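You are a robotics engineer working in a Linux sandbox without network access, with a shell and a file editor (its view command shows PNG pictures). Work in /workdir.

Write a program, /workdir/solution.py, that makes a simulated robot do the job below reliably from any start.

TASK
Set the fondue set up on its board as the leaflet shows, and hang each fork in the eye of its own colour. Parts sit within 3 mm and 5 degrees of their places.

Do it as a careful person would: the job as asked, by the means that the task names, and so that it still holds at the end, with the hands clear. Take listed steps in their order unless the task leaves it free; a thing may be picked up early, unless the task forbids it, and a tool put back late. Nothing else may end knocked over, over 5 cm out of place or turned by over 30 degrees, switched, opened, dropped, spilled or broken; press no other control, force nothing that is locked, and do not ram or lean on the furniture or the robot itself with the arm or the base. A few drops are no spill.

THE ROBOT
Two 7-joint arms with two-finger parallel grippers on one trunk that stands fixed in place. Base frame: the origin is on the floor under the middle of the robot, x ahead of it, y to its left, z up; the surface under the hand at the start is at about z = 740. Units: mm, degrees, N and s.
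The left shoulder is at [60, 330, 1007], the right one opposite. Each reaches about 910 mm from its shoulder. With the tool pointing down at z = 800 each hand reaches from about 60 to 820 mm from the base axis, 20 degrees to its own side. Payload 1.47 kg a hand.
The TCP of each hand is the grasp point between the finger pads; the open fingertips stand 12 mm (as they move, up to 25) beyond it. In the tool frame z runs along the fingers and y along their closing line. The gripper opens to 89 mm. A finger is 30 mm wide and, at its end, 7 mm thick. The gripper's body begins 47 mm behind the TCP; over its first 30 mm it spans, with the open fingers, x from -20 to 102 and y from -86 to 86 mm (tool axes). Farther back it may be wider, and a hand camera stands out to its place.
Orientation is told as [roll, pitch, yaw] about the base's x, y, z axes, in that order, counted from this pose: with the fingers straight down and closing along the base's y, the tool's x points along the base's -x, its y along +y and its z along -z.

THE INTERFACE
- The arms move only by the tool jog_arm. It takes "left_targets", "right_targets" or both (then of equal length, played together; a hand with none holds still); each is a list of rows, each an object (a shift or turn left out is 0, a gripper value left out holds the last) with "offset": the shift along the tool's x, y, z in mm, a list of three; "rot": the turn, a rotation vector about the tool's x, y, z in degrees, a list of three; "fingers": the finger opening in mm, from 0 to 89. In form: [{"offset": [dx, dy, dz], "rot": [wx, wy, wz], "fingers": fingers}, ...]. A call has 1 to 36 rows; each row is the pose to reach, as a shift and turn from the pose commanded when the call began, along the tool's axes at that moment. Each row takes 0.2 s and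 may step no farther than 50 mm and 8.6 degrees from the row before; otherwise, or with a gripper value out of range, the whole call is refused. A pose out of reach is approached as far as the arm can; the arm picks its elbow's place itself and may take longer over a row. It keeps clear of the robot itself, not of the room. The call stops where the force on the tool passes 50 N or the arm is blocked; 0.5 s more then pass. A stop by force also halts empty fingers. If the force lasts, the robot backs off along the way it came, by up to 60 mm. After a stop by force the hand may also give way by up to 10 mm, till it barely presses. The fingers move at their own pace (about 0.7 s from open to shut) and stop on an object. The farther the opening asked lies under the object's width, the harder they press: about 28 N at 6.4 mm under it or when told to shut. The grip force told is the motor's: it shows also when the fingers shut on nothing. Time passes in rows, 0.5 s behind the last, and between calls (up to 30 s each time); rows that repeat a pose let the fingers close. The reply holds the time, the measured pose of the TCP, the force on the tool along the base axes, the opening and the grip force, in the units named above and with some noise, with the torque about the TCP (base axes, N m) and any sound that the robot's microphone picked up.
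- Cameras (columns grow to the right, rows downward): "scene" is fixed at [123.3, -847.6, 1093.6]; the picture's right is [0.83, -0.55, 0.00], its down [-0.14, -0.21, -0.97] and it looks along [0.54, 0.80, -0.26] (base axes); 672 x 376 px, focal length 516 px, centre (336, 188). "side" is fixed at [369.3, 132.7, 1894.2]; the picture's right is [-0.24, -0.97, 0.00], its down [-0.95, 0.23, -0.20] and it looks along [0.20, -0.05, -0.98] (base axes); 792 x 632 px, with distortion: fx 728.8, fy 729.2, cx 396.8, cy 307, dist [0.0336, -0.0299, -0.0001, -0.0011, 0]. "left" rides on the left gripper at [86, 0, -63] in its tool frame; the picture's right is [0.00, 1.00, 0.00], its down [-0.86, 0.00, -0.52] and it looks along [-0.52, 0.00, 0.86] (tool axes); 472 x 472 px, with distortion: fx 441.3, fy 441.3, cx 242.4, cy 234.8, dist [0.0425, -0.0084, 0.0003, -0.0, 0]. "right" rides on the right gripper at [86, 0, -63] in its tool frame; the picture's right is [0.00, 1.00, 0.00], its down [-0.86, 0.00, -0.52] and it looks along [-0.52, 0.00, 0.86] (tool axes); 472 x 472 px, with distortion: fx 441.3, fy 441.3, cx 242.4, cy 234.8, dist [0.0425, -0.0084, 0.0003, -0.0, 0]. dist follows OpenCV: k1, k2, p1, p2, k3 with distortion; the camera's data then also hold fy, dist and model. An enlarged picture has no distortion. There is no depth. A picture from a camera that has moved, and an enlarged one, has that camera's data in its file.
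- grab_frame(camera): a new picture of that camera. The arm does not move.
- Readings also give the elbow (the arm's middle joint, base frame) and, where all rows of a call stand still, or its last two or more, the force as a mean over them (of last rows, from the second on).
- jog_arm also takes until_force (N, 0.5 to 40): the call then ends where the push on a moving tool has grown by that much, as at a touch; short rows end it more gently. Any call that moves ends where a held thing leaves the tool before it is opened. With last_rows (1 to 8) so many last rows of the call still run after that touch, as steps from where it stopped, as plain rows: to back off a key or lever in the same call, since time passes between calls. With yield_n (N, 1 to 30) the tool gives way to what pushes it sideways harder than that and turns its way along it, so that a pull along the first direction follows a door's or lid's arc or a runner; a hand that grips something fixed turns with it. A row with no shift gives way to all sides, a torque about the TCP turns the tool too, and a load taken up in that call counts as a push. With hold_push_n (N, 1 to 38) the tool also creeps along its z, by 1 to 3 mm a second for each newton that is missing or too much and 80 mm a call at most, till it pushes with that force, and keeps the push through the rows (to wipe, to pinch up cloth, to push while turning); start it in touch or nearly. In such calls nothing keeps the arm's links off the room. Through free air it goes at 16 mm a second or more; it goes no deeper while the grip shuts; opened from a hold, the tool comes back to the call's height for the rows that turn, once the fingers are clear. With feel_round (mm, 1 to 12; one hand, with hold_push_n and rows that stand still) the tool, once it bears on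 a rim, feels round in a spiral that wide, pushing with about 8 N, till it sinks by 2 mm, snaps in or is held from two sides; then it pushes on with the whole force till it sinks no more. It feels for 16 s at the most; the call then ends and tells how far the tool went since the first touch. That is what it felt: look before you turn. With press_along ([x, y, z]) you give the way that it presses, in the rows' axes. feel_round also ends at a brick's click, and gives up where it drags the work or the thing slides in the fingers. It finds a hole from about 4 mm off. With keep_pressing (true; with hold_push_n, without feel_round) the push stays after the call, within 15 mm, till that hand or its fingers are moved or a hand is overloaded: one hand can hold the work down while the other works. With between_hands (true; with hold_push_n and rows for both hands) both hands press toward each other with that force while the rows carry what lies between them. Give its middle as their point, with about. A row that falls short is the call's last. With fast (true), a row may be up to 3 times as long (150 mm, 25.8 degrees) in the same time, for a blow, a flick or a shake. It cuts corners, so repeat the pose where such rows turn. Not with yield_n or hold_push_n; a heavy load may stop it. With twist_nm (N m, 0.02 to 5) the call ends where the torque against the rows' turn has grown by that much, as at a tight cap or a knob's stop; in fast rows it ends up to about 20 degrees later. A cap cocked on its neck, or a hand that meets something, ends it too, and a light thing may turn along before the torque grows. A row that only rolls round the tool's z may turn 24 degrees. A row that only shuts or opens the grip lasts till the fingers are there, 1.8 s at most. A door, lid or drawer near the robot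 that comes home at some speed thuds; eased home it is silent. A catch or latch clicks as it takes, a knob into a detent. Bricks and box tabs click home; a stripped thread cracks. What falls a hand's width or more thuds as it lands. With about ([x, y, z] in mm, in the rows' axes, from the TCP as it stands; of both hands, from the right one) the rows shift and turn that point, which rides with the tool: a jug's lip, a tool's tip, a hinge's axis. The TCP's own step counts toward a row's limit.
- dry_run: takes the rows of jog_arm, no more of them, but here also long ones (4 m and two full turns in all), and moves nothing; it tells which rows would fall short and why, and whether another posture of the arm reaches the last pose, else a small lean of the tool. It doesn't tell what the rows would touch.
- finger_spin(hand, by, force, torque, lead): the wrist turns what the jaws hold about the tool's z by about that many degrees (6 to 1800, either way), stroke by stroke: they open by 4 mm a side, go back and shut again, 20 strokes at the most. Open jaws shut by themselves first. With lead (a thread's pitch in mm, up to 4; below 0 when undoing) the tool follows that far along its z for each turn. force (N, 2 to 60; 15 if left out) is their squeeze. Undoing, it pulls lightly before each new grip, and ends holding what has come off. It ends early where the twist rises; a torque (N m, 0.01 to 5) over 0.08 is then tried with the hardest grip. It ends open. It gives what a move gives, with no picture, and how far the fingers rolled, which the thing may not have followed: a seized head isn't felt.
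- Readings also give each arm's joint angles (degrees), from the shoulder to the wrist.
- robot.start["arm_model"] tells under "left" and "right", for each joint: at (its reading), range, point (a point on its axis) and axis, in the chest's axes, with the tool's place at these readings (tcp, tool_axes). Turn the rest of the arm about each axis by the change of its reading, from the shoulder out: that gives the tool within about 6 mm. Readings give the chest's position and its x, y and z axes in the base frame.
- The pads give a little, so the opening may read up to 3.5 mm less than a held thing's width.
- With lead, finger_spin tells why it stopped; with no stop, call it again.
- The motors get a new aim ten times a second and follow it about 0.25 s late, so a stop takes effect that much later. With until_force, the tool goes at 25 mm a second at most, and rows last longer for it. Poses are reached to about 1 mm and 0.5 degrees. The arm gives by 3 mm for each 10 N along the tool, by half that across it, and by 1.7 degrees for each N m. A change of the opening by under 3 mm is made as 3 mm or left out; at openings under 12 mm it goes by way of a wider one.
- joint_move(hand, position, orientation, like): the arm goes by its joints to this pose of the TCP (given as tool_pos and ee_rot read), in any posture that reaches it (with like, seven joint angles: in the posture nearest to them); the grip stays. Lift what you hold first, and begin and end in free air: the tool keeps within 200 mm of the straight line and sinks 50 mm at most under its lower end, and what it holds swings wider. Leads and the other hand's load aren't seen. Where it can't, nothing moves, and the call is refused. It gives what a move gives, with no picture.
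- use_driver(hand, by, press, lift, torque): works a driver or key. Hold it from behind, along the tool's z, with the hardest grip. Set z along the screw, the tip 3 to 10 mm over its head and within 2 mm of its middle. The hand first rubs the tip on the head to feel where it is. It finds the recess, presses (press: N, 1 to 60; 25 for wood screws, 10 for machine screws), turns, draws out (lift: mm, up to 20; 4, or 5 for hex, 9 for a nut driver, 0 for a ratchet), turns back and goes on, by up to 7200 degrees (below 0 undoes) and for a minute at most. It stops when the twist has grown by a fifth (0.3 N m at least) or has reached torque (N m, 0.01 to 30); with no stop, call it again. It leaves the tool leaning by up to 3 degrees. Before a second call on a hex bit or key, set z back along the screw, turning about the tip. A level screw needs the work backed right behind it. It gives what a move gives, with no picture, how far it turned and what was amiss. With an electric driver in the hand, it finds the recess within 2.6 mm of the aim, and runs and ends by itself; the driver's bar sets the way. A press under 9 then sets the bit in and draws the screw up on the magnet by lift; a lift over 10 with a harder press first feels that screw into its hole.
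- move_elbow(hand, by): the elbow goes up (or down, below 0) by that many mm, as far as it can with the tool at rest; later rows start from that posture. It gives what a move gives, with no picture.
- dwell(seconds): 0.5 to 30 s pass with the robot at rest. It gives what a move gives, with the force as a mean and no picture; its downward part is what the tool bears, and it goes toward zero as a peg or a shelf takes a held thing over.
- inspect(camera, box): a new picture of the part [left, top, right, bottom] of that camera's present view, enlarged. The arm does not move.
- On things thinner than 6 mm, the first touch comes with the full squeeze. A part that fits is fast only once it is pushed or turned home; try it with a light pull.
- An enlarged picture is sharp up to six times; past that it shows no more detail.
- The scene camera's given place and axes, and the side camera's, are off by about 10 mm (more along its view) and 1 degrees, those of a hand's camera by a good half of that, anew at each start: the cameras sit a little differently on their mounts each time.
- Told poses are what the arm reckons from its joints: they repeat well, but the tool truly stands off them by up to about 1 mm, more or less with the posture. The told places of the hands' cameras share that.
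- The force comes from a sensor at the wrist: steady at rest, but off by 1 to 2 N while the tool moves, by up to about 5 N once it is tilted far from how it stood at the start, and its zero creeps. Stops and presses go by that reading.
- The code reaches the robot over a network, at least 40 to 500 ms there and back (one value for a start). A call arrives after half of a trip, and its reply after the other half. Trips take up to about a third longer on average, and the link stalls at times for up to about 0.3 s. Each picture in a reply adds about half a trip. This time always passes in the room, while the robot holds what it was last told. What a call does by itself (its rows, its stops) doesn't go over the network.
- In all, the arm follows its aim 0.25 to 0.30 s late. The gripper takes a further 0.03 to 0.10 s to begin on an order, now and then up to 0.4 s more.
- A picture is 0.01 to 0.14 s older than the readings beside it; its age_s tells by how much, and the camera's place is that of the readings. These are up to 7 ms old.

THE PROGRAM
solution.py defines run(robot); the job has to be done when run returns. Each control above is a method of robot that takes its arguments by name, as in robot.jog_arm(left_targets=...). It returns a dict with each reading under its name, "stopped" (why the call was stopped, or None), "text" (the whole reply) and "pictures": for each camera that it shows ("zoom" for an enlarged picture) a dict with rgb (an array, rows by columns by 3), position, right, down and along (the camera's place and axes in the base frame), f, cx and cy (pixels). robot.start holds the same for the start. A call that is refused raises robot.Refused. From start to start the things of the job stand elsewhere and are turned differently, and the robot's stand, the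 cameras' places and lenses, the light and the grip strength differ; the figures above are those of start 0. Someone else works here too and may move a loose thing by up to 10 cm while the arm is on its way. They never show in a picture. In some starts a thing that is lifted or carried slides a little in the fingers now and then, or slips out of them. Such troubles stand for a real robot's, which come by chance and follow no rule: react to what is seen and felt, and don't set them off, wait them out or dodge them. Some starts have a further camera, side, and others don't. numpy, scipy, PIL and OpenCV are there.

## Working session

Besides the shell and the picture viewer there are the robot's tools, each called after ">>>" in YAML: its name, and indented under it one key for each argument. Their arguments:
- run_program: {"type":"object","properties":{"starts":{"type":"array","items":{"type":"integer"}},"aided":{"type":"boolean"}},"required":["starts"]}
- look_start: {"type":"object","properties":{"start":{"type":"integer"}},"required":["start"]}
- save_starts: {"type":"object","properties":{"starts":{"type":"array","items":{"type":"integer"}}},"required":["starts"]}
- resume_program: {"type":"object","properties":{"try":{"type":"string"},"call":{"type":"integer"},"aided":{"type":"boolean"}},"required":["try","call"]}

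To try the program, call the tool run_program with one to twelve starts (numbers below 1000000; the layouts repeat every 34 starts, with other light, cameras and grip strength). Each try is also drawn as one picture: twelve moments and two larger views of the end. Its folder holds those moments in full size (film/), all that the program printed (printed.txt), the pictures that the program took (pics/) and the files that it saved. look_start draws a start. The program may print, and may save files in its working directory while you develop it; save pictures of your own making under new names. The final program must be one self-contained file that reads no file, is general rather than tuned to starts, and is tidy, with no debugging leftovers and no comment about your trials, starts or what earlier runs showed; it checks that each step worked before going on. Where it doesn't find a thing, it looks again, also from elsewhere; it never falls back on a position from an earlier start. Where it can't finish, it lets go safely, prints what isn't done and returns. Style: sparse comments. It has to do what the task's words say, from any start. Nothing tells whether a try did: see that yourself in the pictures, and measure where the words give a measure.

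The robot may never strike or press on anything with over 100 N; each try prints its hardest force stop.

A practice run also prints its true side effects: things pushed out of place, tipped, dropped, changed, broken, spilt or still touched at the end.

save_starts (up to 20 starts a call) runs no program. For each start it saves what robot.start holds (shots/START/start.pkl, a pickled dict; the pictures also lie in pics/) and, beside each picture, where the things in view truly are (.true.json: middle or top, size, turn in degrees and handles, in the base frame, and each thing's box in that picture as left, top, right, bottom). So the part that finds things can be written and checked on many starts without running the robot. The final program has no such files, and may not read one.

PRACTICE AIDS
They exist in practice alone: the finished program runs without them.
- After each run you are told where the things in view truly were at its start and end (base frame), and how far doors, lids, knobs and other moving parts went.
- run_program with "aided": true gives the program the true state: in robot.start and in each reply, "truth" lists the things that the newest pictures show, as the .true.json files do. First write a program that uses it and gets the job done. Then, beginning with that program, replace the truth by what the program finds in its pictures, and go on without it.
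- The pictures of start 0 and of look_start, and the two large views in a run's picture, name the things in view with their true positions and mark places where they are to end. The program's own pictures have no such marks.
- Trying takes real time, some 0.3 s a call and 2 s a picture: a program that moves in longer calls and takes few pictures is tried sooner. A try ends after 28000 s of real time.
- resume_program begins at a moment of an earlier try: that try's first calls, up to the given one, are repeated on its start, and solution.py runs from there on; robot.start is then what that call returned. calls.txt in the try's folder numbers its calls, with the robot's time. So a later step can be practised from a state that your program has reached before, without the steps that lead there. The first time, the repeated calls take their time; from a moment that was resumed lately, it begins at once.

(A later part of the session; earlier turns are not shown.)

```bash
cd /workdir; ls; wc -l src/*; cat build.sh; cat src/a_base.py src/b_arm.py
```

```text
build.sh
dev
pics
runs
shots
solution.py
src
start0
   135 src/a_base.py
   370 src/b_arm.py
   471 src/c_vision.py
   120 src/d_shapes.py
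   206 src/e_things.py
   723 src/f_job.py
  2025 total
#!/bin/bash
cd /workdir; cat src/a_base.py src/b_arm.py src/c_vision.py src/d_shapes.py src/e_things.py src/f_job.py > solution.py
[ "$1" = dev ] && cat dev/hook.py >> solution.py
python -c "import solution"
"""Sets up the fondue set on its board and hangs each fork in the eye of its colour.

Lengths are in mm and angles in degrees. Poses are 4 x 4 matrices in the base frame.
"""
import itertools
from contextlib import suppress
from copy import copy
from dataclasses import dataclass, field, replace
from functools import cache, cached_property, partial

import cv2
import numpy as np
from scipy.optimize import least_squares
from scipy.spatial.transform import Rotation

TABLE = 740.0


class Setback(Exception):
    """A step did not work; it may be tried again."""


class OutOfReach(Setback):
    """An arm does not get where it should; it has not touched anything."""


class DeadEnd(Setback):
    """Trying again is unlikely to help."""


# ---------------------------------------------------------------- poses

def frame(position=(0, 0, 0), rotation=None):
    pose = np.eye(4)
    pose[:3, 3] = position
    if rotation is not None:
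        pose[:3, :3] = rotation
    return pose


def shift(x=0.0, y=0.0, z=0.0):
    return frame((x, y, z))


def turn(axis, angle):
    c, s = np.cos(np.radians(angle)), np.sin(np.radians(angle))
    i, j = {"x": (1, 2), "y": (2, 0), "z": (0, 1)}[axis]
    pose = np.eye(4)
    pose[i, i], pose[i, j], pose[j, i], pose[j, j] = c, -s, s, c
    return pose


def nudge(sixes):
    """The pose for a shift and a rotation vector, or a stack of poses for a stack of them."""
    poses = np.tile(np.eye(4), sixes.shape[:-1] + (1, 1))
    poses[..., :3, :3] = Rotation.from_rotvec(sixes[..., 3:], degrees=True).as_matrix()
    poses[..., :3, 3] = sixes[..., :3]
    return poses


def as_six(pose):
    return np.r_[pose[:3, 3], Rotation.from_matrix(pose[:3, :3]).as_rotvec(degrees=True)]


def standing(x, y, z, yaw=0.0):
    return shift(x, y, z) @ turn("z", yaw)


def pointing(bearing, tilt):
    """Fingers down, then tilted towards the bearing; the camera is on that side."""
    return turn("z", bearing) @ turn("y", -tilt) @ turn("x", 180)


def at_height(pose, z):
    return shift(z=z - pose[2, 3]) @ pose


def inverse(pose):
    return np.linalg.inv(pose)


def apply(pose, points):
    return np.asarray(points, float) @ np.swapaxes(pose[..., :3, :3], -1, -2) + pose[..., None, :3, 3]


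def yaw_of(pose):
    return np.degrees(np.arctan2(-pose[0, 1], pose[1, 1]))


def lean_of(pose):
    return np.degrees(np.arccos(np.clip(pose[2, 2], -1, 1)))


def lies(pose):
    return lean_of(pose) > 40


def unrolled(pose):
    """The pose turned about its own z so that its x points as far up as it can."""
    return pose @ turn("z", np.degrees(np.arctan2(pose[2, 1], pose[2, 0])))


def wrap(angle, period=360.0):
    return (angle + period / 2) % period - period / 2


def length(vectors):
    return np.linalg.norm(vectors, axis=-1)


def unit(vectors):
    return vectors / (length(vectors)[..., None] + 1e-9)


def apart(a, b):
    six = as_six(inverse(a) @ b)
    return length(six[:3]), length(six[3:])


def offset(a, b):
    """Level distance between two poses."""
    return length(a[:2, 3] - b[:2, 3])


def between(a, b, shares):
    """Poses on the straight way from a to b; both may be stacks of poses."""
    shares = np.asarray(shares, float)[:, None]
    spin = Rotation.from_matrix(np.swapaxes(a[..., :3, :3], -1, -2) @ b[..., :3, :3]).as_rotvec()
    spins = spin[..., None, :] * shares
    poses = np.zeros(spins.shape[:-1] + (4, 4))
    turns = Rotation.from_rotvec(spins.reshape(-1, 3)).as_matrix().reshape(spins.shape + (3,))
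    poses[..., :3, :3] = a[..., None, :3, :3] @ turns
    poses[..., 3] = a[..., None, :, 3] + (b - a)[..., None, :, 3] * shares
    return poses


# ---------------------------------------------------------------- arms

FINGERS_DOWN = np.diag([-1.0, 1.0, -1.0])
AMPLE = 30.0  # a margin beyond this earns a plan nothing more
FINGER_BALLS = 12


def fingertip(opening):
    """How far the fingertips stand beyond the TCP."""
    return np.interp(opening, (0, 12, 30, 47, 60, 75, 89), (24.1, 24.8, 24.4, 23.1, 20.8, 17.1, 12.4))


def tool_balls(opening):
    """Balls (x, y, z, radius) that cover the gripper; the fingers' come first."""
    tip, half = fingertip(opening), opening / 2
    finger = ((11.5, 3.5, 4, 4), (8, 7, 21, 8), (6, 11, 42, 11))
    balls = [(i * x, j * (half + y), tip - z, r) for x, y, z, r in finger for i in (1, -1) for j in (1, -1)]
    balls += [(0, j * (30 + 0.42 * opening), -62, 21) for j in (1, -1)]
    balls += [(0, 0, -68, 22), (0, 28, -105, 38), (0, -28, -105, 38), (-42, 0, -100, 30),
              (88, 0, -66, 22), (56, 0, -98, 16), (0, 0, -165, 48), (0, 0, -240, 52)]
    return np.array(balls)


def prism(pose, top, radius=0.0, half=(0.0, 0.0), lean=0.0):
    """An obstacle that rises from the table: a rounded rectangle, which may lean along its x."""
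    return np.array([pose[0, 3], pose[1, 3], np.radians(yaw_of(pose)), *half, radius, top, lean])


def rod(a, b, radius, top):
    way = (b - a)[:2]
    return np.array([*(a + b)[:2] / 2, np.arctan2(way[1], way[0]), length(way) / 2, 0, radius, top, 0])


def grown(obstacles, wider, higher=0.0):
    return [obstacle + (0, 0, 0, 0, 0, wider, higher, 0) for obstacle in obstacles]


def room_gaps(centres, radii, obstacles):
    x, y, z = np.moveaxis(centres.astype(np.float32), -1, 0)
    gaps = np.full(x.shape, 500, np.float32)
    for cx, cy, yaw, half_x, half_y, radius, top, lean in np.float32(obstacles):
        c, s, dx, dy = np.cos(yaw), np.sin(yaw), x - cx, y - cy
        u = np.abs(c * dx + s * dy - lean * (np.minimum(z, top) - TABLE)) - half_x
        v = np.abs(c * dy - s * dx) - half_y
        side = np.hypot(np.maximum(u, 0), np.maximum(v, 0)) - radius
        gaps = np.minimum(gaps, np.hypot(np.maximum(side, 0), np.maximum(z - top, 0)))
    return gaps - radii


def tool_gap(poses, opening, obstacles):
    """Clearance of the gripper. The fingers are meant to come near things, and so count less."""
    balls = tool_balls(opening)
    centres = apply(poses, balls[:, :3])
    gaps = room_gaps(centres, balls[:, 3], obstacles)
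    body = np.minimum(gaps, centres[..., 2] - balls[:, 3] - TABLE)[..., FINGER_BALLS:]
    return np.minimum(4 * gaps[..., :FINGER_BALLS].min(-1), 1.5 * body.min(-1))


def segment_gaps(points, a, b):
    along = np.clip(((points - a) * (b - a)).sum(-1) / ((b - a) ** 2).sum(-1), 0, 1)
    return length(points - a - along[..., None] * (b - a))


class Chain:
    """The joints of one arm; every method takes a batch of postures (radians)."""

    def __init__(self, model, chest):
        self.zero = np.radians(model["at"])
        self.low, self.high = np.radians(model["range"]).T
        self.points = apply(chest, model["point"])
        self.axes = unit(np.array(model["axis"]) @ chest[:3, :3].T)
        self.tool = chest @ frame(model["tcp"], Rotation.from_matrix(np.transpose(model["tool_axes"])).as_matrix())
        self.skews = [np.cross(np.eye(3), axis) for axis in self.axes]

    def forward(self, q):
        spin, move = np.tile(np.eye(3), (len(q), 1, 1)), np.zeros((len(q), 3))
        axes, joints = np.zeros((2, len(q), 7, 3))
        for i, skew in enumerate(self.skews):
            axes[:, i], joints[:, i] = spin @ self.axes[i], spin @ self.points[i] + move
            angle = (q[:, i] - self.zero[i])[:, None, None]
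            spin = spin @ (np.eye(3) + np.sin(angle) * skew + (1 - np.cos(angle)) * (skew @ skew))
            move = joints[:, i] - spin @ self.points[i]
        poses = np.tile(np.eye(4), (len(q), 1, 1))
        poses[:, :3, :3], poses[:, :3, 3] = spin @ self.tool[:3, :3], spin @ self.tool[:3, 3] + move
        jacobians = np.concatenate([np.cross(axes, poses[:, None, :3, 3] - joints) / 1000, axes], 2)
        return poses, np.swapaxes(jacobians, 1, 2), joints

    def solve(self, q, goals, steps):
        """Least joint motion towards the goals, which is also how the arm follows rows."""
        for _ in range(steps):
            poses, jac, _ = self.forward(q)
            spins = goals[..., :3, :3] @ np.swapaxes(poses[:, :3, :3], 1, 2)
            error = np.c_[(goals[..., :3, 3] - poses[:, :3, 3]) / 1000, Rotation.from_matrix(spins).as_rotvec()]
            back = np.swapaxes(jac, 1, 2)
            step = (back @ np.linalg.solve(jac @ back + 1e-5 * np.eye(6), error[..., None]))[..., 0]
            q = np.clip(q + step / np.maximum(1, np.abs(step).max(1, keepdims=True) / 0.5), self.low, self.high)
        return q, length(error) < 2e-3

    def limb_balls(self, joints):
        elbow, wrist = joints[:, 3:4], joints[:, 4:5]
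        shares = np.array([0, 0.3, 0.55, 0.8, 1])[:, None]
        return elbow + (wrist - elbow) * shares, np.array([62, 70, 60, 45, 50.0])

    def own_gap(self, poses, joints, balls):
        """Clearance of the wrist, the gripper and its load from the rest of this arm."""
        limbs, radii = self.limb_balls(joints)
        centres = np.concatenate([apply(poses, balls[:, :3]), limbs[:, 3:]], 1)
        radii = np.r_[balls[:, 3], radii[3:]]
        shoulder = joints[:, :1]
        foot = segment_gaps(centres, shoulder - (0, 0, 300), shoulder) - radii - 68
        upper = segment_gaps(centres, shoulder, joints[:, 2:3]) - radii - 55
        fore = segment_gaps(centres, joints[:, 3:4], joints[:, 4:5]) - radii - 42
        fore = fore[:, :-2][:, balls[:, 2] > -150]
        return np.minimum(np.minimum(foot, upper).min(1), fore.min(1))

    def margin(self, q, opening, obstacles):
        poses, jac, joints = self.forward(q)
        limits = np.degrees(np.minimum(q - self.low, self.high - q).min(1))
        ease = np.sqrt(np.abs(np.linalg.eigvalsh(jac @ np.swapaxes(jac, 1, 2))[:, 0]))
        limbs, radii = self.limb_balls(joints)
        room = room_gaps(limbs, radii, obstacles).min(1)
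        above = (limbs[..., 2] - radii).min(1) - TABLE - 80
        own = self.own_gap(poses, joints, tool_balls(opening))
        return np.min([2.5 * limits, 450 * ease, room - 10, above, own], 0)


@dataclass
class Plan:
    hand: "Hand"
    choice: object
    posture: np.ndarray
    margin: float = 0.0
    score: float = 0.0


class Hand:
    """One arm with its gripper and camera."""

    def __init__(self, robot, readings, name):
        self.robot, self.readings, self.name = robot, readings, name
        self.side = 1 if name == "left" else -1
        chest = frame(readings["chest position"], np.transpose(readings["chest axes"]))
        self.chain = Chain(readings["arm_model"][name], chest)
        self.shoulder = self.chain.points[0]
        self.aim = self.pose
        self.opening = self.gap
        self.width = 0.0  # of what it is meant to hold
        self.mount = np.eye(4)
        self.balance = np.ones(3, np.float32)
        self.other = None

    @property
    def pose(self):
        spin = Rotation.from_euler("xyz", self.readings[f"{self.name}_ee_rot"], degrees=True).as_matrix()
        return frame(self.readings[f"{self.name}_tool_pos"], spin @ FINGERS_DOWN)

    @property
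    def posture(self):
        return np.radians(self.readings[f"{self.name}_joint angles"])

    @property
    def gap(self):
        return self.readings[f"{self.name}_finger_gap"]

    @property
    def busy(self):
        return self.opening == 0

    @property
    def holds(self):
        return self.busy and max(1.5, self.width - 4.5) < self.gap < self.width + 4.5

    def bearing(self, pose):
        return np.degrees(np.arctan2(pose[1, 3] - self.shoulder[1], pose[0, 3] - self.shoulder[0]))

    def call(self, control, **arguments):
        try:
            reply = getattr(self.robot, control)(**arguments)
        except self.robot.Refused as refusal:
            raise Setback(f"{control} was refused: {refusal}") from None
        self.readings.update({key: value for key, value in reply.items() if key.startswith(("left_", "right_"))})
        return reply

    def follow(self, poses, **options):
        """Runs through the poses; gives why it stopped, or None."""
        size = 36 if options else 22
        for first in range(0, len(poses), size):
            batch = poses[first:first + size]
            sixes = [as_six(inverse(self.aim) @ pose) for pose in batch]
            rows = [{"offset": six[:3].tolist(), "rot": six[3:].tolist()} for six in sixes]
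            stopped = self.call("jog_arm", **{f"{self.name}_targets": rows}, **options)["stopped"]
            self.aim = batch[-1]
            if stopped:
                self.aim = self.pose
                return stopped
        return None

    def move(self, *goals, pace=40.0):
        """Straight moves through free air."""
        poses = [self.aim]
        for goal in goals:
            distance, angle = apart(poses[-1], goal)
            count = int(1.3 * max(distance / pace, angle / min(8, pace / 4))) + 1
            shares = np.arange(1, count + 1) / count
            poses += list(between(poses[-1], goal, shares - 0.045 * np.sin(2 * np.pi * shares)))
        stopped = self.follow(poses[1:] + [poses[-1]] * 2)
        distance, angle = apart(self.pose, goals[-1])
        if stopped:
            raise Setback(stopped)
        if distance > 6 or angle > 3:
            self.aim = self.pose
            raise OutOfReach(f"the {self.name} hand fell short by {distance:.0f} mm and {angle:.0f} degrees")
        self.aim = between(self.aim, self.pose, [0.3])[0]

    def feel(self, goal, force, pace=2.0):
        """A slow straight move that ends at a touch; tells whether it touched."""
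        distance, angle = apart(self.aim, goal)
        count = int(max(distance / pace, angle / 2)) + 1
        poses = list(between(self.aim, goal, np.arange(1, count + 1) / count))
        return self.follow(poses + [goal] * 2, until_force=force) is not None

    def look(self, box=None):
        if box is None:
            return View(self.call("grab_frame", camera=self.name)["pictures"][self.name], self)
        return View(self.call("inspect", camera=self.name, box=box)["pictures"]["zoom"], self)

    def fingers(self, opening):
        self.opening = float(np.clip(opening, 0, 89))
        self.call("jog_arm", **{f"{self.name}_targets": [{"fingers": self.opening}]})

    def seeds(self, goals):
        """Postures from which to search for each goal: the elbow swung both ways, the wrist both ways."""
        bearings = np.arctan2(goals[:, 1, 3] - self.shoulder[1], goals[:, 0, 3] - self.shoulder[0])
        rolls = bearings - np.arctan2(goals[:, 1, 0], goals[:, 0, 0])
        shapes = [(-0.9 * swing, -0.2, swing, 1.9, flip, 1.1 if flip == 0 else -0.8, flip)
                  for swing in (0, 0.6, -0.6, 1.3, -1.3) for flip in (0, 2.6, -2.6)]
        q = np.tile(shapes, (len(goals), 1, 1))
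        q[..., 0] += bearings[:, None]
        q[..., 6] = wrap(q[..., 6] + rolls[:, None], 2 * np.pi)
        return np.concatenate([np.clip(q, self.chain.low, self.chain.high),
                               np.tile(self.posture, (len(goals), 1, 1))], 1)

    def rate(self, paths, opening, obstacles):
        """For each path of poses: the best posture to begin with, and the least margin along it."""
        seeds = self.seeds(paths[:, 0])
        owner = np.repeat(np.arange(len(paths)), seeds.shape[1])
        first, reached = self.chain.solve(seeds.reshape(-1, 7), paths[owner, 0], 16)
        q, margins = first.copy(), np.where(reached, AMPLE, -1.0)
        for step in range(paths.shape[1]):
            live = margins > 0
            if not live.any():
                break
            q[live], reached = self.chain.solve(q[live], paths[owner[live], step], 4)
            margins[live] = np.minimum(margins[live], np.where(reached, self.chain.margin(q[live], opening, obstacles), -1))
        detour = length(first - self.posture) + 2 * np.abs(first[:, 2]) + np.abs(first[:, 4])
        best = (margins - 0.8 * detour).reshape(len(paths), -1).argmax(1) + np.arange(len(paths)) * seeds.shape[1]
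        return first[best], margins[best], 0.8 * detour[best]

    def way_gap(self, q, load, obstacles, brink):
        poses, _, joints = self.chain.forward(q)
        balls = np.vstack([tool_balls(max(self.opening, self.gap)), load])
        limbs, radii = self.chain.limb_balls(joints)
        centres, radii = np.concatenate([apply(poses, balls[:, :3]), limbs], 1), np.r_[balls[:, 3], radii]
        room = np.minimum(room_gaps(centres, radii, obstacles), centres[..., 2] - radii - TABLE - 60)
        headroom = np.maximum(1330 - centres[..., 2], 620 - centres[..., 0]) + 60 - radii
        other = (length(centres[:, :, None] - self.other.balls()[:, :3]) - self.other.balls()[:, 3]).min(2) - radii
        over = apply(poses, load[:, :3])[..., 0].min(1, initial=1000) - brink
        return np.min([*np.min([room, headroom, other], 2), over, self.chain.own_gap(poses, joints, balls) + 20], 0)

    def balls(self):
        poses, _, joints = self.chain.forward(self.posture[None])
        tool, (limbs, radii) = tool_balls(89)[FINGER_BALLS - 4:], self.chain.limb_balls(joints)
        return np.vstack([np.c_[apply(poses[0], tool[:, :3]), tool[:, 3]], np.c_[limbs[0], radii],
                          np.r_[self.shoulder, 80], np.r_[joints[0, :3:2].mean(0), 70]])

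    def prisms(self):
        """What the other arm has to keep out of; an arm that is not busy will make way."""
        limbs = [prism(shift(x, y), z + radius, radius) for x, y, z, radius in self.balls()] if self.busy else []
        return limbs + [prism(frame(self.shoulder), self.shoulder[2] + 200, 110)]

    def way_up(self, q, *surroundings):
        """How far the tool has to rise from this posture to be in free air, and the posture there."""
        lifts = np.arange(0, 161, 20)
        goals = np.array([shift(z=lift) for lift in lifts]) @ self.chain.forward(q[None])[0]
        postures, reached = self.chain.solve(np.tile(q, (len(lifts), 1)), goals, 8)
        merits = np.minimum(self.way_gap(postures, *surroundings), 35) - lifts / 20
        best = (merits - 1000 * ~reached).argmax()
        return lifts[best], postures[best]

    def travel(self, goal, obstacles, load=np.zeros((0, 4)), brink=0.0):
        """Goes by the joints, round the obstacles, to a posture or to free air over it; the load stays beyond the brink."""
        lift = self.way_up(self.posture, load, obstacles, brink)[0]
        if lift:
            with suppress(OutOfReach):
                self.move(shift(z=lift) @ self.aim)
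        start, goal, shares = self.posture, self.way_up(goal, load, obstacles, brink)[1], np.linspace(0, 1, 13)[:, None]
        wanted = min(40, self.way_gap(np.array([start, goal]), load, obstacles, brink).min() - 4)
        random = np.random.default_rng(0)
        routes = []
        for spread in (0, 0.25, 0.5, 0.8):
            vias = (start + goal) / 2 + spread * random.normal(size=(90 if spread else 1, 7))
            vias = np.clip(vias, self.chain.low + 0.1, self.chain.high - 0.1)[:, None]
            ways = np.concatenate([start + (vias - start) * shares, vias + (goal - vias) * shares[1:]], 1)
            gaps = self.way_gap(ways.reshape(-1, 7), load, obstacles, brink).reshape(len(ways), -1).min(1)
            lengths = length(np.diff(ways, axis=1)).sum(1)
            routes += [(min(gap, wanted), -far, way) for gap, far, way in zip(gaps, lengths, ways)]
            gap, _, way = max(routes, key=lambda route: route[:2])
            if gap >= wanted:
                break
        if gap < min(15, wanted):
            raise OutOfReach(f"the {self.name} arm has no free way")
        self.hop(way)

    def hop(self, way):
        poses = self.chain.forward(way)[0]
        line = np.linspace(0, 1, len(way))[:, None]
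        straight = np.abs(way - way[0] - (way[-1] - way[0]) * line).max() < 0.03
        bulge = segment_gaps(poses[:, :3, 3], poses[0, :3, 3], poses[-1, :3, 3] + 0.01).max()
        sag = min(poses[0, 2, 3], poses[-1, 2, 3]) - poses[:, 2, 3].min()
        if len(way) < 3 or (straight and bulge < 90 and sag < 25):
            angles = Rotation.from_matrix(poses[-1, :3, :3] @ FINGERS_DOWN).as_euler("xyz", degrees=True)
            try:
                stopped = self.call("joint_move", hand=self.name, position=poses[-1, :3, 3].tolist(),
                                    orientation=angles.tolist(), like=np.degrees(way[-1]).tolist())["stopped"]
            except Setback:
                if len(way) < 3:
                    return self.move(poses[-1])
            else:
                self.aim = self.pose if stopped else poses[-1]
                if stopped:
                    raise Setback(stopped)
                return
        self.hop(way[:len(way) // 2 + 1])
        self.hop(way[len(way) // 2:])


def worth(margin):
    return np.minimum(margin, AMPLE) - 2 * np.maximum(0, 10 - margin)


def choose(options, steps, opening, obstacles):
    """The best plan among options (cost, hand, choice, key poses); None if none will do."""
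    best = None
    for hand in dict.fromkeys(option[1] for option in options):
        own = [option for option in options if option[1] is hand]
        keys = np.array([option[3] for option in own])
        stretch = length(apply(keys, [(0, 0, -247)])[..., 0, :] - hand.shoulder).max(1)
        near = np.flatnonzero(stretch < 712)
        if not len(near):
            continue
        keys = keys[near]
        legs = [between(keys[:, i], keys[:, i + 1], np.arange(1, n + 1) / n) for i, n in enumerate(steps)]
        paths = np.concatenate([keys[:, :1]] + legs, 1)
        around = obstacles + hand.other.prisms()
        gaps = tool_gap(paths, opening, around).min(1)
        costs = np.array([own[i][0] for i in near])
        hopes = worth(gaps) + worth((716 - stretch[near]) * 1.2) - costs
        order = [i for i in np.argsort(-hopes, kind="stable") if gaps[i] > 2]
        for first in range(0, min(len(order), 320), 40):
            batch = order[first:first + 40]
            if best and best.score + 6 >= hopes[batch[0]]:
                break
            postures, margins, detours = hand.rate(paths[batch], opening, around)
            for i, posture, margin, detour in zip(batch, postures, margins, detours):
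                score = worth(gaps[i]) + worth(margin) - costs[i] - detour
                if margin > 2 and (best is None or score > best.score):
                    best = Plan(hand, own[near[i]][2], posture, min(margin, gaps[i]), score)
    return best
```

```bash
cd /workdir; cat src/c_vision.py
```

```text
# ---------------------------------------------------------------- vision

CAMERA = shift(86, 0, -63) @ turn("y", -31.11) @ turn("z", 90)
UNSEEN = 0.3  # the score of an edge point that a picture does not show


def ramp(values, zero, one):
    return np.clip((values - zero) / (one - zero), 0, 1)


def sample(image, pixels, mode=cv2.INTER_LINEAR):
    flat = np.float32(pixels).reshape(-1, 2)
    padded = np.resize(flat, (-(-len(flat) // 512) * 512 or 512, 2)).reshape(-1, 512, 2)
    values = cv2.remap(image, padded, None, mode, borderMode=cv2.BORDER_REPLICATE)
    return values.reshape(-1, *image.shape[2:])[:len(flat)].reshape(*pixels.shape[:-1], *image.shape[2:])


def circle(radius, z, count, x=0.0, y=0.0):
    angles = 2 * np.pi * (np.arange(count) + 0.5) / count
    return np.c_[x + radius * np.cos(angles), y + radius * np.sin(angles), np.full(count, z)]


def segment(a, b, count):
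    return np.array(a) + np.subtract(b, a) * ((np.arange(count) + 0.5) / count)[:, None]


def flanks(core, along, radius, eye):
    """The two outlines of a round rod with these points and directions of its core."""
    across = np.cross(along, eye - core)
    share = radius / np.maximum(length(across), radius)[:, None]
    front = core + radius * share * np.cross(unit(across), along)
    return [front + side * radius * np.sqrt(1 - share ** 2) * unit(across) for side in (1, -1)]


@dataclass
class Shape:
    """What a thing looks like, in its own frame."""

    rims: list = field(default_factory=list)  # (radius, z, x, y) of circles about z
    lines: list = field(default_factory=list)  # (from, to)
    tubes: list = field(default_factory=list)  # (inner, outer, low, high, x, y) of solids that hide things
    walls: list = field(default_factory=list)  # (radius, from, to) of cylinders, which are seen in profile
    paint: list = field(default_factory=list)  # (colour, points); the first patch is centred, and leads a search
    reach: float = 0.0  # how far out the features lie that show its turn; 0 if it is round
    period: float = 360.0
    contrast: float = 1.0  # the share of its edges that can be expected to show

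    @cached_property
    def bare(self):
        """The same without the table round it."""
        return replace(self, paint=[patch for patch in self.paint if patch[0] != "table"])

    def joined(self, other, pose):
        """The edges of this shape with those of another that stands upright at the pose."""
        def at(middle):
            return apply(pose, [(*(middle or (0, 0)), 0)])[0, :2]

        up = pose[2, 3]
        return Shape(
            self.rims + [(radius, z + up, *at(middle)) for radius, z, *middle in other.rims],
            self.lines + [apply(pose, line) for line in other.lines],
            self.tubes + [(a, b, low + up, high + up, *at(middle)) for a, b, low, high, *middle in other.tubes],
            self.walls + [(radius, *apply(pose, ends)) for radius, *ends in other.walls],
            reach=self.reach)

    def hides(self, points, eye):
        behind = np.zeros(len(points), bool)
        rays = eye - points
        rise = np.where(np.abs(rays[:, 2]) < 1e-6, 1e-6, rays[:, 2])
        for inner, outer, low, high, *middle in self.tubes:
            ends = np.clip((np.array([[low + 0.3], [high - 0.3]]) - points[:, 2]) / rise, 0, 1)
            near, far = ends.min(0), ends.max(0)
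            start, step = points[:, :2] - (middle or (0, 0)), rays[:, :2]
            closest = np.clip(-(start * step).sum(1) / ((step ** 2).sum(1) + 1e-9), near, far)
            radii = [length(start + step * share[:, None]) for share in (closest, near, far)]
            behind |= (far > near) & (radii[0] < outer - 0.15) & (np.maximum(radii[1], radii[2]) > inner + 0.15)
        return behind

    def outline(self, eye, spacing):
        """Points on the edges that are seen from the eye, and the edges' directions there."""
        lines, points, tangents = list(self.lines), [], []
        for radius, z, *middle in self.rims:
            count = int(np.clip(2 * np.pi * radius / spacing, 12, 120))
            points.append(circle(radius, z, count, *middle))
            tangents.append(np.cross((0, 0, 1), circle(1, 0, count)))
        for radius, *ends in self.walls:
            lines += flanks(np.array(ends), unit(np.subtract(*ends)), radius, eye)
        for a, b in lines:
            way = np.subtract(b, a)
            seen = length(np.cross(way, unit(eye - a)))
            points.append(segment(a, b, int(np.clip(seen / spacing, 1, 30))))
            tangents.append(np.tile(unit(way), (len(points[-1]), 1)))
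        points, tangents = np.vstack(points), np.vstack(tangents)
        visible = ~self.hides(points, eye)
        return points[visible], tangents[visible]


@dataclass
class Balls:
    """An arm, as something that is in the way of a camera."""

    balls: np.ndarray

    def hides(self, points, eye):
        return (segment_gaps(self.balls[:, None, :3], points, eye) < self.balls[:, 3:]).any(0)


def hidden(points, camera, others):
    """Which points the others, each a (shape, pose), hide from the camera."""
    masks = [other.hides(apply(inverse(pose), points), (inverse(pose) @ camera)[:3, 3]) for other, pose in others]
    return np.any(masks + [np.zeros(len(points), bool)], 0)


class View:
    """One picture of a hand's camera."""

    def __init__(self, picture, hand):
        axes = Rotation.from_matrix(np.transpose([picture[key] for key in ("right", "down", "along")]))
        self.hand, self.gap = hand, hand.gap
        self.tool = frame(hand.pose[:3, 3], axes.as_matrix() @ CAMERA[:3, :3].T)
        self.focus, self.centre = picture["f"], np.float32([picture["cx"], picture["cy"]]) - 0.5
        self.distortion = picture.get("dist", (0, 0))[:2]
        self.rgb = np.float32(picture["rgb"]) / 255
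        self.size = np.float32(self.rgb.shape[1::-1])
        self.lab = cv2.GaussianBlur(cv2.cvtColor(self.rgb, cv2.COLOR_RGB2Lab), (0, 0), 0.8)
        self.maps = {}

    @property
    def camera(self):
        return self.tool @ CAMERA @ self.hand.mount

    def pixels(self, points):
        """Pixels of points in the camera's frame."""
        flat = points[..., :2] / np.maximum(points[..., 2:], 1)
        square = np.minimum(flat[..., :1] ** 2 + flat[..., 1:] ** 2, 1)
        return flat * (self.focus * (1 + square * (self.distortion[0] + self.distortion[1] * square))) + self.centre

    def project(self, points):
        return self.pixels(apply(inverse(self.camera), points))

    def ground(self, pixels, z):
        rays = np.c_[(pixels - self.centre) / self.focus, np.ones(len(pixels))] @ self.camera[:3, :3].T
        return self.camera[:3, 3] + rays * (z - self.camera[2, 3]) / np.minimum(rays[:, 2:], -0.4)

    @property
    def middle(self):
        """The spot of the table in the middle of the picture."""
        return frame(self.ground(self.size[None] / 2, TABLE)[0])

    def grain(self, pose):
        """Millimetres to a pixel at this pose."""
        return length(pose[:3, 3] - self.camera[:3, 3]) / self.focus

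    @property
    def finger_depth(self):
        key = self.hand.mount.tobytes()
        if key not in self.maps:
            self.maps[key] = self.cast_fingers(CAMERA @ self.hand.mount)
        return self.maps[key]

    def cast_fingers(self, mount):
        grid = np.stack(np.meshgrid(*[np.arange(0, n, 2.0) for n in self.size]), -1)
        rays = np.dstack([(grid - self.centre) / self.focus, np.ones(grid.shape[:2])]) @ mount[:3, :3].T
        tip, half, depth = fingertip(self.gap), self.gap / 2, np.full(grid.shape[:2], 1e4, np.float32)
        for side, (thick, end) in itertools.product((1, -1), ((9, tip + 1), (15, tip - 12), (30, tip - 36))):
            corners = np.array([(-16, side * (half - 0.3), -50), (16.5, side * (half + thick), end)])
            hits = (corners[:, None, None] - mount[:3, 3]) / (rays + 1e-9)
            enter, leave = hits.min(0).max(-1), hits.max(0).min(-1)
            depth = np.where((enter < leave) & (enter < depth), np.float32(enter), depth)
        return cv2.erode(depth, np.ones((3, 3)))

    def shows(self, points, pixels):
        inside = (np.minimum(pixels, self.size - 1 - pixels).min(-1) > 3) & (points[..., 2] > 20)
        return inside & (points[..., 2] < sample(self.finger_depth, pixels / 2, cv2.INTER_NEAREST) + 1)

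    @cached_property
    def colours(self):
        rgb = cv2.GaussianBlur(self.rgb, (0, 0), 1) * self.hand.balance
        hue, purity, value = cv2.split(cv2.cvtColor(rgb, cv2.COLOR_RGB2HSV))
        value = value / np.percentile(value[:len(value) * 3 // 5], 60)

        def tint(middle, width, least, most=1.0):
            near = ramp(np.abs(wrap(hue - middle)), 1.4 * width, 0.8 * width) * ramp(value, 0.15, 0.3)
            return near * ramp(purity, least - 0.12, least + 0.05) * ramp(purity, most + 0.13, most)

        maps = {"red": tint(3, 12, 0.52), "yellow": tint(54, 10, 0.68), "green": tint(118, 24, 0.45),
                "blue": tint(216, 24, 0.3), "purple": tint(290, 35, 0.28), "wood": tint(28, 20, 0.33),
                "pale": tint(52, 15, 0.26, 0.55) * ramp(value, 0.5, 0.8), "table": tint(102, 32, 0.16, 0.4),
                "paper": ramp(purity, 0.3, 0.18) * ramp(value, 0.7, 0.95), "dark": ramp(value, 0.62, 0.42),
                "white": ramp(purity, 0.23, 0.16) * ramp(value, 0.85, 1.15)}
        maps["paper"] *= 1 - maps["table"]
        return {name: np.uint8(255 * values) for name, values in maps.items()}

    def edge_field(self, blur):
        """Edge directions as doubled angles, weighed by contrast."""
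        if blur not in self.maps:
            if blur:
                self.maps[blur] = cv2.GaussianBlur(self.edge_field(0), (0, 0), blur) * float(np.hypot(1, blur / 1.8))
            else:
                gx, gy = (cv2.Sobel(self.lab, -1, i, 1 - i, scale=1 / 8) for i in (1, 0))
                power = (gx * gx + gy * gy).sum(-1, keepdims=True) + 2.0 ** 2
                self.maps[0] = np.dstack([(gx * gx - gy * gy).sum(-1), 2 * (gx * gy).sum(-1)]) / power
        return self.maps[blur]

    def facing(self, shape, pose, spacing):
        """The shape's edge points that face this camera, in the shape's frame."""
        return shape.outline((inverse(pose) @ self.camera)[:3, 3], spacing * self.grain(pose))

    def outline(self, shape, pose, others=(), spacing=4.0):
        """The shape's edge points that this picture shows."""
        points, tangents = self.facing(shape, pose, spacing)
        seen = apply(inverse(self.camera) @ pose, points)
        keep = self.shows(seen, self.pixels(seen)) & ~hidden(apply(pose, points), self.camera, others)
        return points[keep], tangents[keep], keep.sum() / max(len(keep), 1)

    def normals(self, relative, points, tangents):
        seen = apply(relative, points)
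        pixels = self.pixels(seen)
        along = unit(self.pixels(seen + 0.2 * tangents @ np.swapaxes(relative[..., :3, :3], -1, -2)) - pixels)
        return seen, pixels, along[..., ::-1] * np.float32((-1, 1))

    def edge_score(self, poses, points, tangents, step=0.0):
        """For each pose: how well the points lie on edges of their own direction, within about the step."""
        if not len(points):
            return np.zeros(len(poses))
        seen, pixels, normal = self.normals(np.float32(inverse(self.camera) @ poses), points, tangents)
        values = sample(self.edge_field(round(0.5 * step / self.grain(poses[len(poses) // 2]))), pixels)
        x, y = normal[..., 0], normal[..., 1]
        agree = np.minimum(values[..., 0] * (x * x - y * y) + values[..., 1] * 2 * x * y, 1)
        return np.where(self.shows(seen, pixels), agree, UNSEEN).mean(-1)

    def evidence(self, shape, pose, others=(), step=0.25, par=UNSEEN):
        """How many edge points bear out the pose, less those that gainsay it; what it hides counts nothing."""
        points, tangents, _ = self.outline(shape, pose, others)
        return len(points) * (self.edge_score(pose[None], points, tangents, step)[0] - par)

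    def paint_scores(self, poses, paint):
        """For each pose and patch of paint: how many of its points have the colour, and how many are shown."""
        relative, hits, counts = np.float32(inverse(self.camera) @ poses), [], []
        for colour, points in paint:
            seen = np.float32(apply(relative, points))
            pixels = self.pixels(seen)
            shown = self.shows(seen, pixels)
            values = sample(self.colours[colour.split()[-1]], pixels) / np.float32(255)
            hits.append(((1 - values if colour.startswith("not") else values) * shown).mean(-1))
            counts.append(shown.mean(-1))
        return np.array(hits), np.array(counts)

    def edge_points(self, relative, points, tangents, window):
        """Where the nearest strong edges cross the points' normals: pixels, normals and weights."""
        _, pixels, normal = self.normals(relative, points, tangents)
        steps = np.arange(-window - 1, window + 1.01, 0.5)
        profiles = sample(self.lab, pixels[:, None] + normal[:, None] * steps[:, None], cv2.INTER_CUBIC)
        slope, steps = length(profiles[:, 2:] - profiles[:, :-2]), steps[2:-2]
        before, here, after = slope[:, :-2], slope[:, 1:-1], slope[:, 2:]
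        merit = np.sqrt(here) * ((here >= after) & (here > before)) * np.exp(-(steps / window) ** 2 * 1.5)
        pick = np.arange(len(points)), merit.argmax(1)
        bend = np.minimum(before[pick] - 2 * here[pick] + after[pick], -1e-6)
        moves = steps[pick[1]] + np.clip(0.25 * (before[pick] - after[pick]) / bend, -0.5, 0.5)
        return pixels + normal * moves[:, None], normal, (merit[pick] > 0) * ramp(here[pick], 1, 6)


def paint_score(views, poses, shape):
    hits, counts = np.sum([view.paint_scores(poses, shape.paint) for view in views], 0)
    return (hits / np.maximum(counts, 0.6)).mean(0)


def adjust(views, shape, arrange, spread, others=(), windows=(4, 2.5, 1.5)):
    """Fits numbers to the edges. arrange(numbers) gives the shape's pose and a correction of the camera."""
    numbers, spread = np.zeros(len(spread)), np.maximum(spread, 1e-4)
    for window in windows:
        pose, correction = arrange(numbers)
        matches = []
        for view in views:
            points, tangents, _ = view.outline(shape, pose, others)
            if len(points):
                relative = inverse(view.camera @ correction) @ pose
                matches.append((view, points, *view.edge_points(relative, points, tangents, window)))
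        if not matches:
            break

        def misses(trial):
            pose, correction = arrange(trial)
            return np.concatenate([((view.pixels(apply(inverse(view.camera @ correction) @ pose, points)) - goal)
                                    * normal).sum(1) for view, points, goal, normal, _ in matches])

        weights = np.concatenate([match[-1] for match in matches])
        for _ in range(4):
            miss = misses(numbers)
            slopes = np.transpose([misses(numbers + 0.01 * axis) - miss for axis in np.eye(len(spread))]) / 0.01
            trust = 0.2 * weights / (1 + (miss / (0.3 * window)) ** 2)
            normal_matrix = slopes.T @ (slopes * trust[:, None]) + np.diag(spread ** -2.0)
            numbers = numbers - np.linalg.solve(normal_matrix, slopes.T @ (trust * miss) + numbers / spread ** 2)
    return numbers


@dataclass
class Sighting:
    pose: np.ndarray
    edges: float
    paint: float
    share: float

    @property
    def quality(self):
        return (self.edges + self.paint) / 2 * min(1, 0.4 + self.share)


def swings(pivot, pose, sixes):
    """The pose moved by each of the sixes, in the pivot's frame."""
    return pivot @ nudge(sixes) @ inverse(pivot) @ pose


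def refine(views, shape, pose, spread, pivot, others=()):
    six = adjust(views, shape, lambda six: (swings(pivot, pose, six), np.eye(4)), spread, others)
    return swings(pivot, pose, six)


def judge(view, shape, pose, others=()):
    points, tangents, share = view.outline(shape, pose, others)
    edges = view.edge_score(pose[None], points, tangents)[0] / shape.contrast
    if not shape.paint:
        return Sighting(pose, edges, 1.0, share)
    hits, counts = view.paint_scores(pose[None], shape.paint)
    return Sighting(pose, edges, hits.sum() / max(counts.sum(), 0.5), share)


def track(view, shape, pose, span, spread, pivot=None, others=(), lever=None):
    """The best pose within the span of the given one, fitted as freely as the spread allows."""
    pivot = shift(*pose[:3, 3]) if pivot is None else pivot
    span = np.array(span, float)
    scale = np.r_[1, 1, 1, np.full(3, np.radians(1) * (lever or shape.reach or 1))]
    step = max(1.2 * view.grain(pose), (np.prod((2 * span * scale)[span > 0]) / 2500) ** (1 / max(1, (span > 0).sum())))
    while span.any():
        points, tangents, _ = view.outline(shape, pose, others)
        thin = max(1, len(points) // 90)
        counts = np.ceil(span * scale / step).astype(int)
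        sixes = np.array(list(itertools.product(*[np.linspace(-s, s, 2 * n + 1) for s, n in zip(span, counts)])))
        poses = swings(pivot, pose, sixes)
        scores = view.edge_score(poses, points[::thin], tangents[::thin], step)
        if shape.paint:
            scores = scores + 0.5 * paint_score([view], poses, shape)
        pose = poses[(scores - 0.03 * length(sixes / np.maximum(span, 1e-6))).argmax()]
        span, step = (span > 0) * 1.5 * step / scale * (step > 2.5 * view.grain(pose)), step / 3
    return judge(view, shape, refine([view], shape, pose, spread, pivot, others), others)


def level(shape, distance, angle, rise=0.0):
    return np.array([distance, distance, rise, 0, 0, angle if shape.reach else 0])


def search(view, shape, rest, count, taken=()):
    """Sightings of the shape anywhere outside the taken prisms; rest is how it would lie at x = y = 0."""
    height = apply(rest, shape.paint[0][1])[:, 2].mean()
    corners = view.ground(np.array([(0, 0), (0, 1), (1, 0), (1, 1)]) * view.size, height)[:, :2]
    low, high = corners.min(0), corners.max(0)
    step = max(2.0, np.sqrt(np.prod(high - low)) / 170)
    grid = np.stack(np.meshgrid(*[np.arange(a, b, step) for a, b in zip(low, high)]), -1).reshape(-1, 2)
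    grid = grid[room_gaps(np.c_[grid, np.full(len(grid), rest[2, 3] + 5)], 0, taken) > 3]
    places = np.tile(np.eye(4), (len(grid), 1, 1))
    places[:, :2, 3] = grid
    places = places[view.paint_scores(places @ rest, shape.paint[:1])[0][0] > 0.3]
    if not len(places):
        return []
    places = places[::len(places) // 6000 + 1]
    turns = np.array([turn("z", yaw) @ rest for yaw in np.arange(0, shape.period if shape.reach else 1, 12)])
    poses = (places[:, None] @ turns).reshape(-1, 4, 4)
    scores = np.concatenate([paint_score([view], poses[i:i + 8000], shape) for i in range(0, len(poses), 8000)])
    best = np.argsort(-scores)[:4000]
    points, tangents = shape.outline(apply(inverse(rest), [(0, 0, TABLE + 2000)])[0], 3.0)
    thin = max(1, len(points) // 60)
    poses = poses[best]
    scores = scores[best] + 0.7 * view.edge_score(poses, points[::thin], tangents[::thin], step)
    sightings = []
    while len(sightings) < count and scores.max() > 0.5:
        pose = poses[scores.argmax()]
        sightings.append(track(view, shape, pose, level(shape, 6, 8), level(shape, 5, 5)))
        alike = np.abs(poses[:, :3, :3] - pose[:3, :3]).max((1, 2)) < 0.7
        scores[(length(poses[:, :2, 3] - pose[:2, 3]) < 18) & alike] = 0
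    return sightings


def locate(views, shape, pose, centre, rise, others):
    """Fits a pose to views from several sides, free in all ways; rise is how far up the first view's ray it may be."""
    random, pivot = np.random.default_rng(0), shift(z=centre)
    ray = (views[0].camera - pose @ pivot)[:3, 3]
    poses = np.tile(pose, (9000, 1, 1))
    poses[:, :3, 3] += np.outer(rise * (random.exponential(size=len(poses)) - 0.3), ray / ray[2])
    for step, swing in ((7, 24), (5, 12), (3, 6), (1.5, 3)):
        sixes = random.normal(size=(len(poses), 6)) * np.repeat((step, swing), 3) * random.random((len(poses), 1))
        poses = poses @ pivot @ nudge(sixes) @ inverse(pivot)
        scores = 0.7 * paint_score(views, poses, shape) - np.maximum(0, TABLE + 3 - (poses @ pivot)[:, 2, 3]) / 20
        for view in views:
            points, tangents = view.facing(shape, pose, 5)
            thin = max(1, len(points) // 45)
            scores += view.edge_score(poses, points[::thin], tangents[::thin], step) / len(views)
        poses = np.repeat(poses[np.argsort(-scores)[:20]], 150, 0)
        pose = poses[0]
    return refine(views, shape, pose, (3, 3, 3, 3, 3, 3), pose @ pivot, others)


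def agreement(views, shape, pose, others=()):
    """How well all the pictures together bear out the shape at this pose."""
    outlines = [(view, *view.outline(shape, pose, others)) for view in views]
    shown = [(view.edge_score(pose[None], points, tangents, 3)[0], len(points), share)
             for view, points, tangents, share in outlines if share > 0.3]
    if not shown:
        return Sighting(pose, 0.0, 0.0, 0.0)
    edges, weights, shares = np.transpose(shown)
    paint = paint_score(views, pose[None], shape)[0]
    return Sighting(pose, np.average(edges, weights=weights) / shape.contrast, paint, shares.sum())


def best_painted(views, shape, pose, stages, least_x=0.0):
    """The level pose near this one whose paint agrees best, and how well; a stage is (spans, steps) in x, y and yaw."""
    for spans, steps in stages:
        grid = itertools.product(*[np.arange(-span, span + 1, step) for span, step in zip(spans, steps)])
        poses = swings(pose, pose, np.array([(x, y, 0, 0, 0, yaw) for x, y, yaw in grid], float))
        poses[:, 0, 3] = np.maximum(poses[:, 0, 3], least_x)
        scores = np.concatenate([paint_score(views, poses[i:i + 8000], shape) for i in range(0, len(poses), 8000)])
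        pose = poses[scores.argmax()]
    return pose, scores.max()


def viewpoint(target, attitude, distance):
    """The pose of a tool with this attitude that has the target in plain view of its camera."""
    return frame(target, attitude[:3, :3]) @ frame(-apply(CAMERA, [(0, -0.1 * distance, distance)])[0])


def white_balance(view):
    """Gains that give the table, which fills most of the view, its usual green."""
    middle = np.median(view.rgb[:280].reshape(-1, 3), 0)
    return np.float32(np.clip(np.array([0.86, 1, 0.72]) * middle[1] / middle, 0.8, 1.25))


def table_edge(views):
    """The x of the nearest line that lies mostly on the table."""
    lines = np.array([shift(x, 0, TABLE) for x in range(200, 480, 4)])
    paint = [("table", segment((0, -500, 0), (0, 500, 0), 50))]
    hits, counts = np.sum([view.paint_scores(lines, paint) for view in views], 0)[:, 0]
    return lines[np.argmax(hits > 0.5 * counts + 0.05), 0, 3]


def calibrate(views, shape, poses, guess):
    """The correction of the camera's mount and the shape's pose that agree with all views; also the misfit."""
    spread = np.array([8, 8, 8, 0.8, 0.8, 0.8, 20, 20, 3])
    points = [view.outline(shape, pose, spacing=12)[0] for view, pose in zip(views, poses)]
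    goals = [view.project(apply(pose, own)) for view, pose, own in zip(views, poses, points)]

    def arrange(numbers):
        return guess @ standing(numbers[6], numbers[7], 0, numbers[8]), nudge(numbers[:6])

    def misses(numbers):
        pose, correction = arrange(numbers)
        return np.concatenate([view.pixels(apply(inverse(view.camera @ correction) @ pose, own)) - goal
                               for view, own, goal in zip(views, points, goals)]).ravel()

    rough = least_squares(lambda x: np.r_[0.1 * misses(x), x / spread], np.zeros(9), diff_step=1e-3).x
    fine = adjust(views, shape, lambda x: arrange(rough + x), spread, windows=(4, 3, 2, 1.5, 1.5))
    return (*arrange(rough + fine), np.sqrt(np.mean(misses(rough) ** 2)))


def squint(views, distance):
    """A turn of the camera about what it sees at this distance that centres it between the open fingers."""
    asides = []
    for view in map(copy, views):
        view.maps = {view.hand.mount.tobytes(): np.full_like(view.finger_depth, 1e4)}
        pose = track(view, FINGERTIPS, view.tool, (4, 4, 4, 0, 0, 0), (4, 4, 4, 0, 0, 0)).pose
        asides.append((inverse(view.tool) @ pose)[1, 3])
    return shift(z=distance) @ turn("y", np.degrees(np.median(asides) / (distance - 130))) @ shift(z=-distance)
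```

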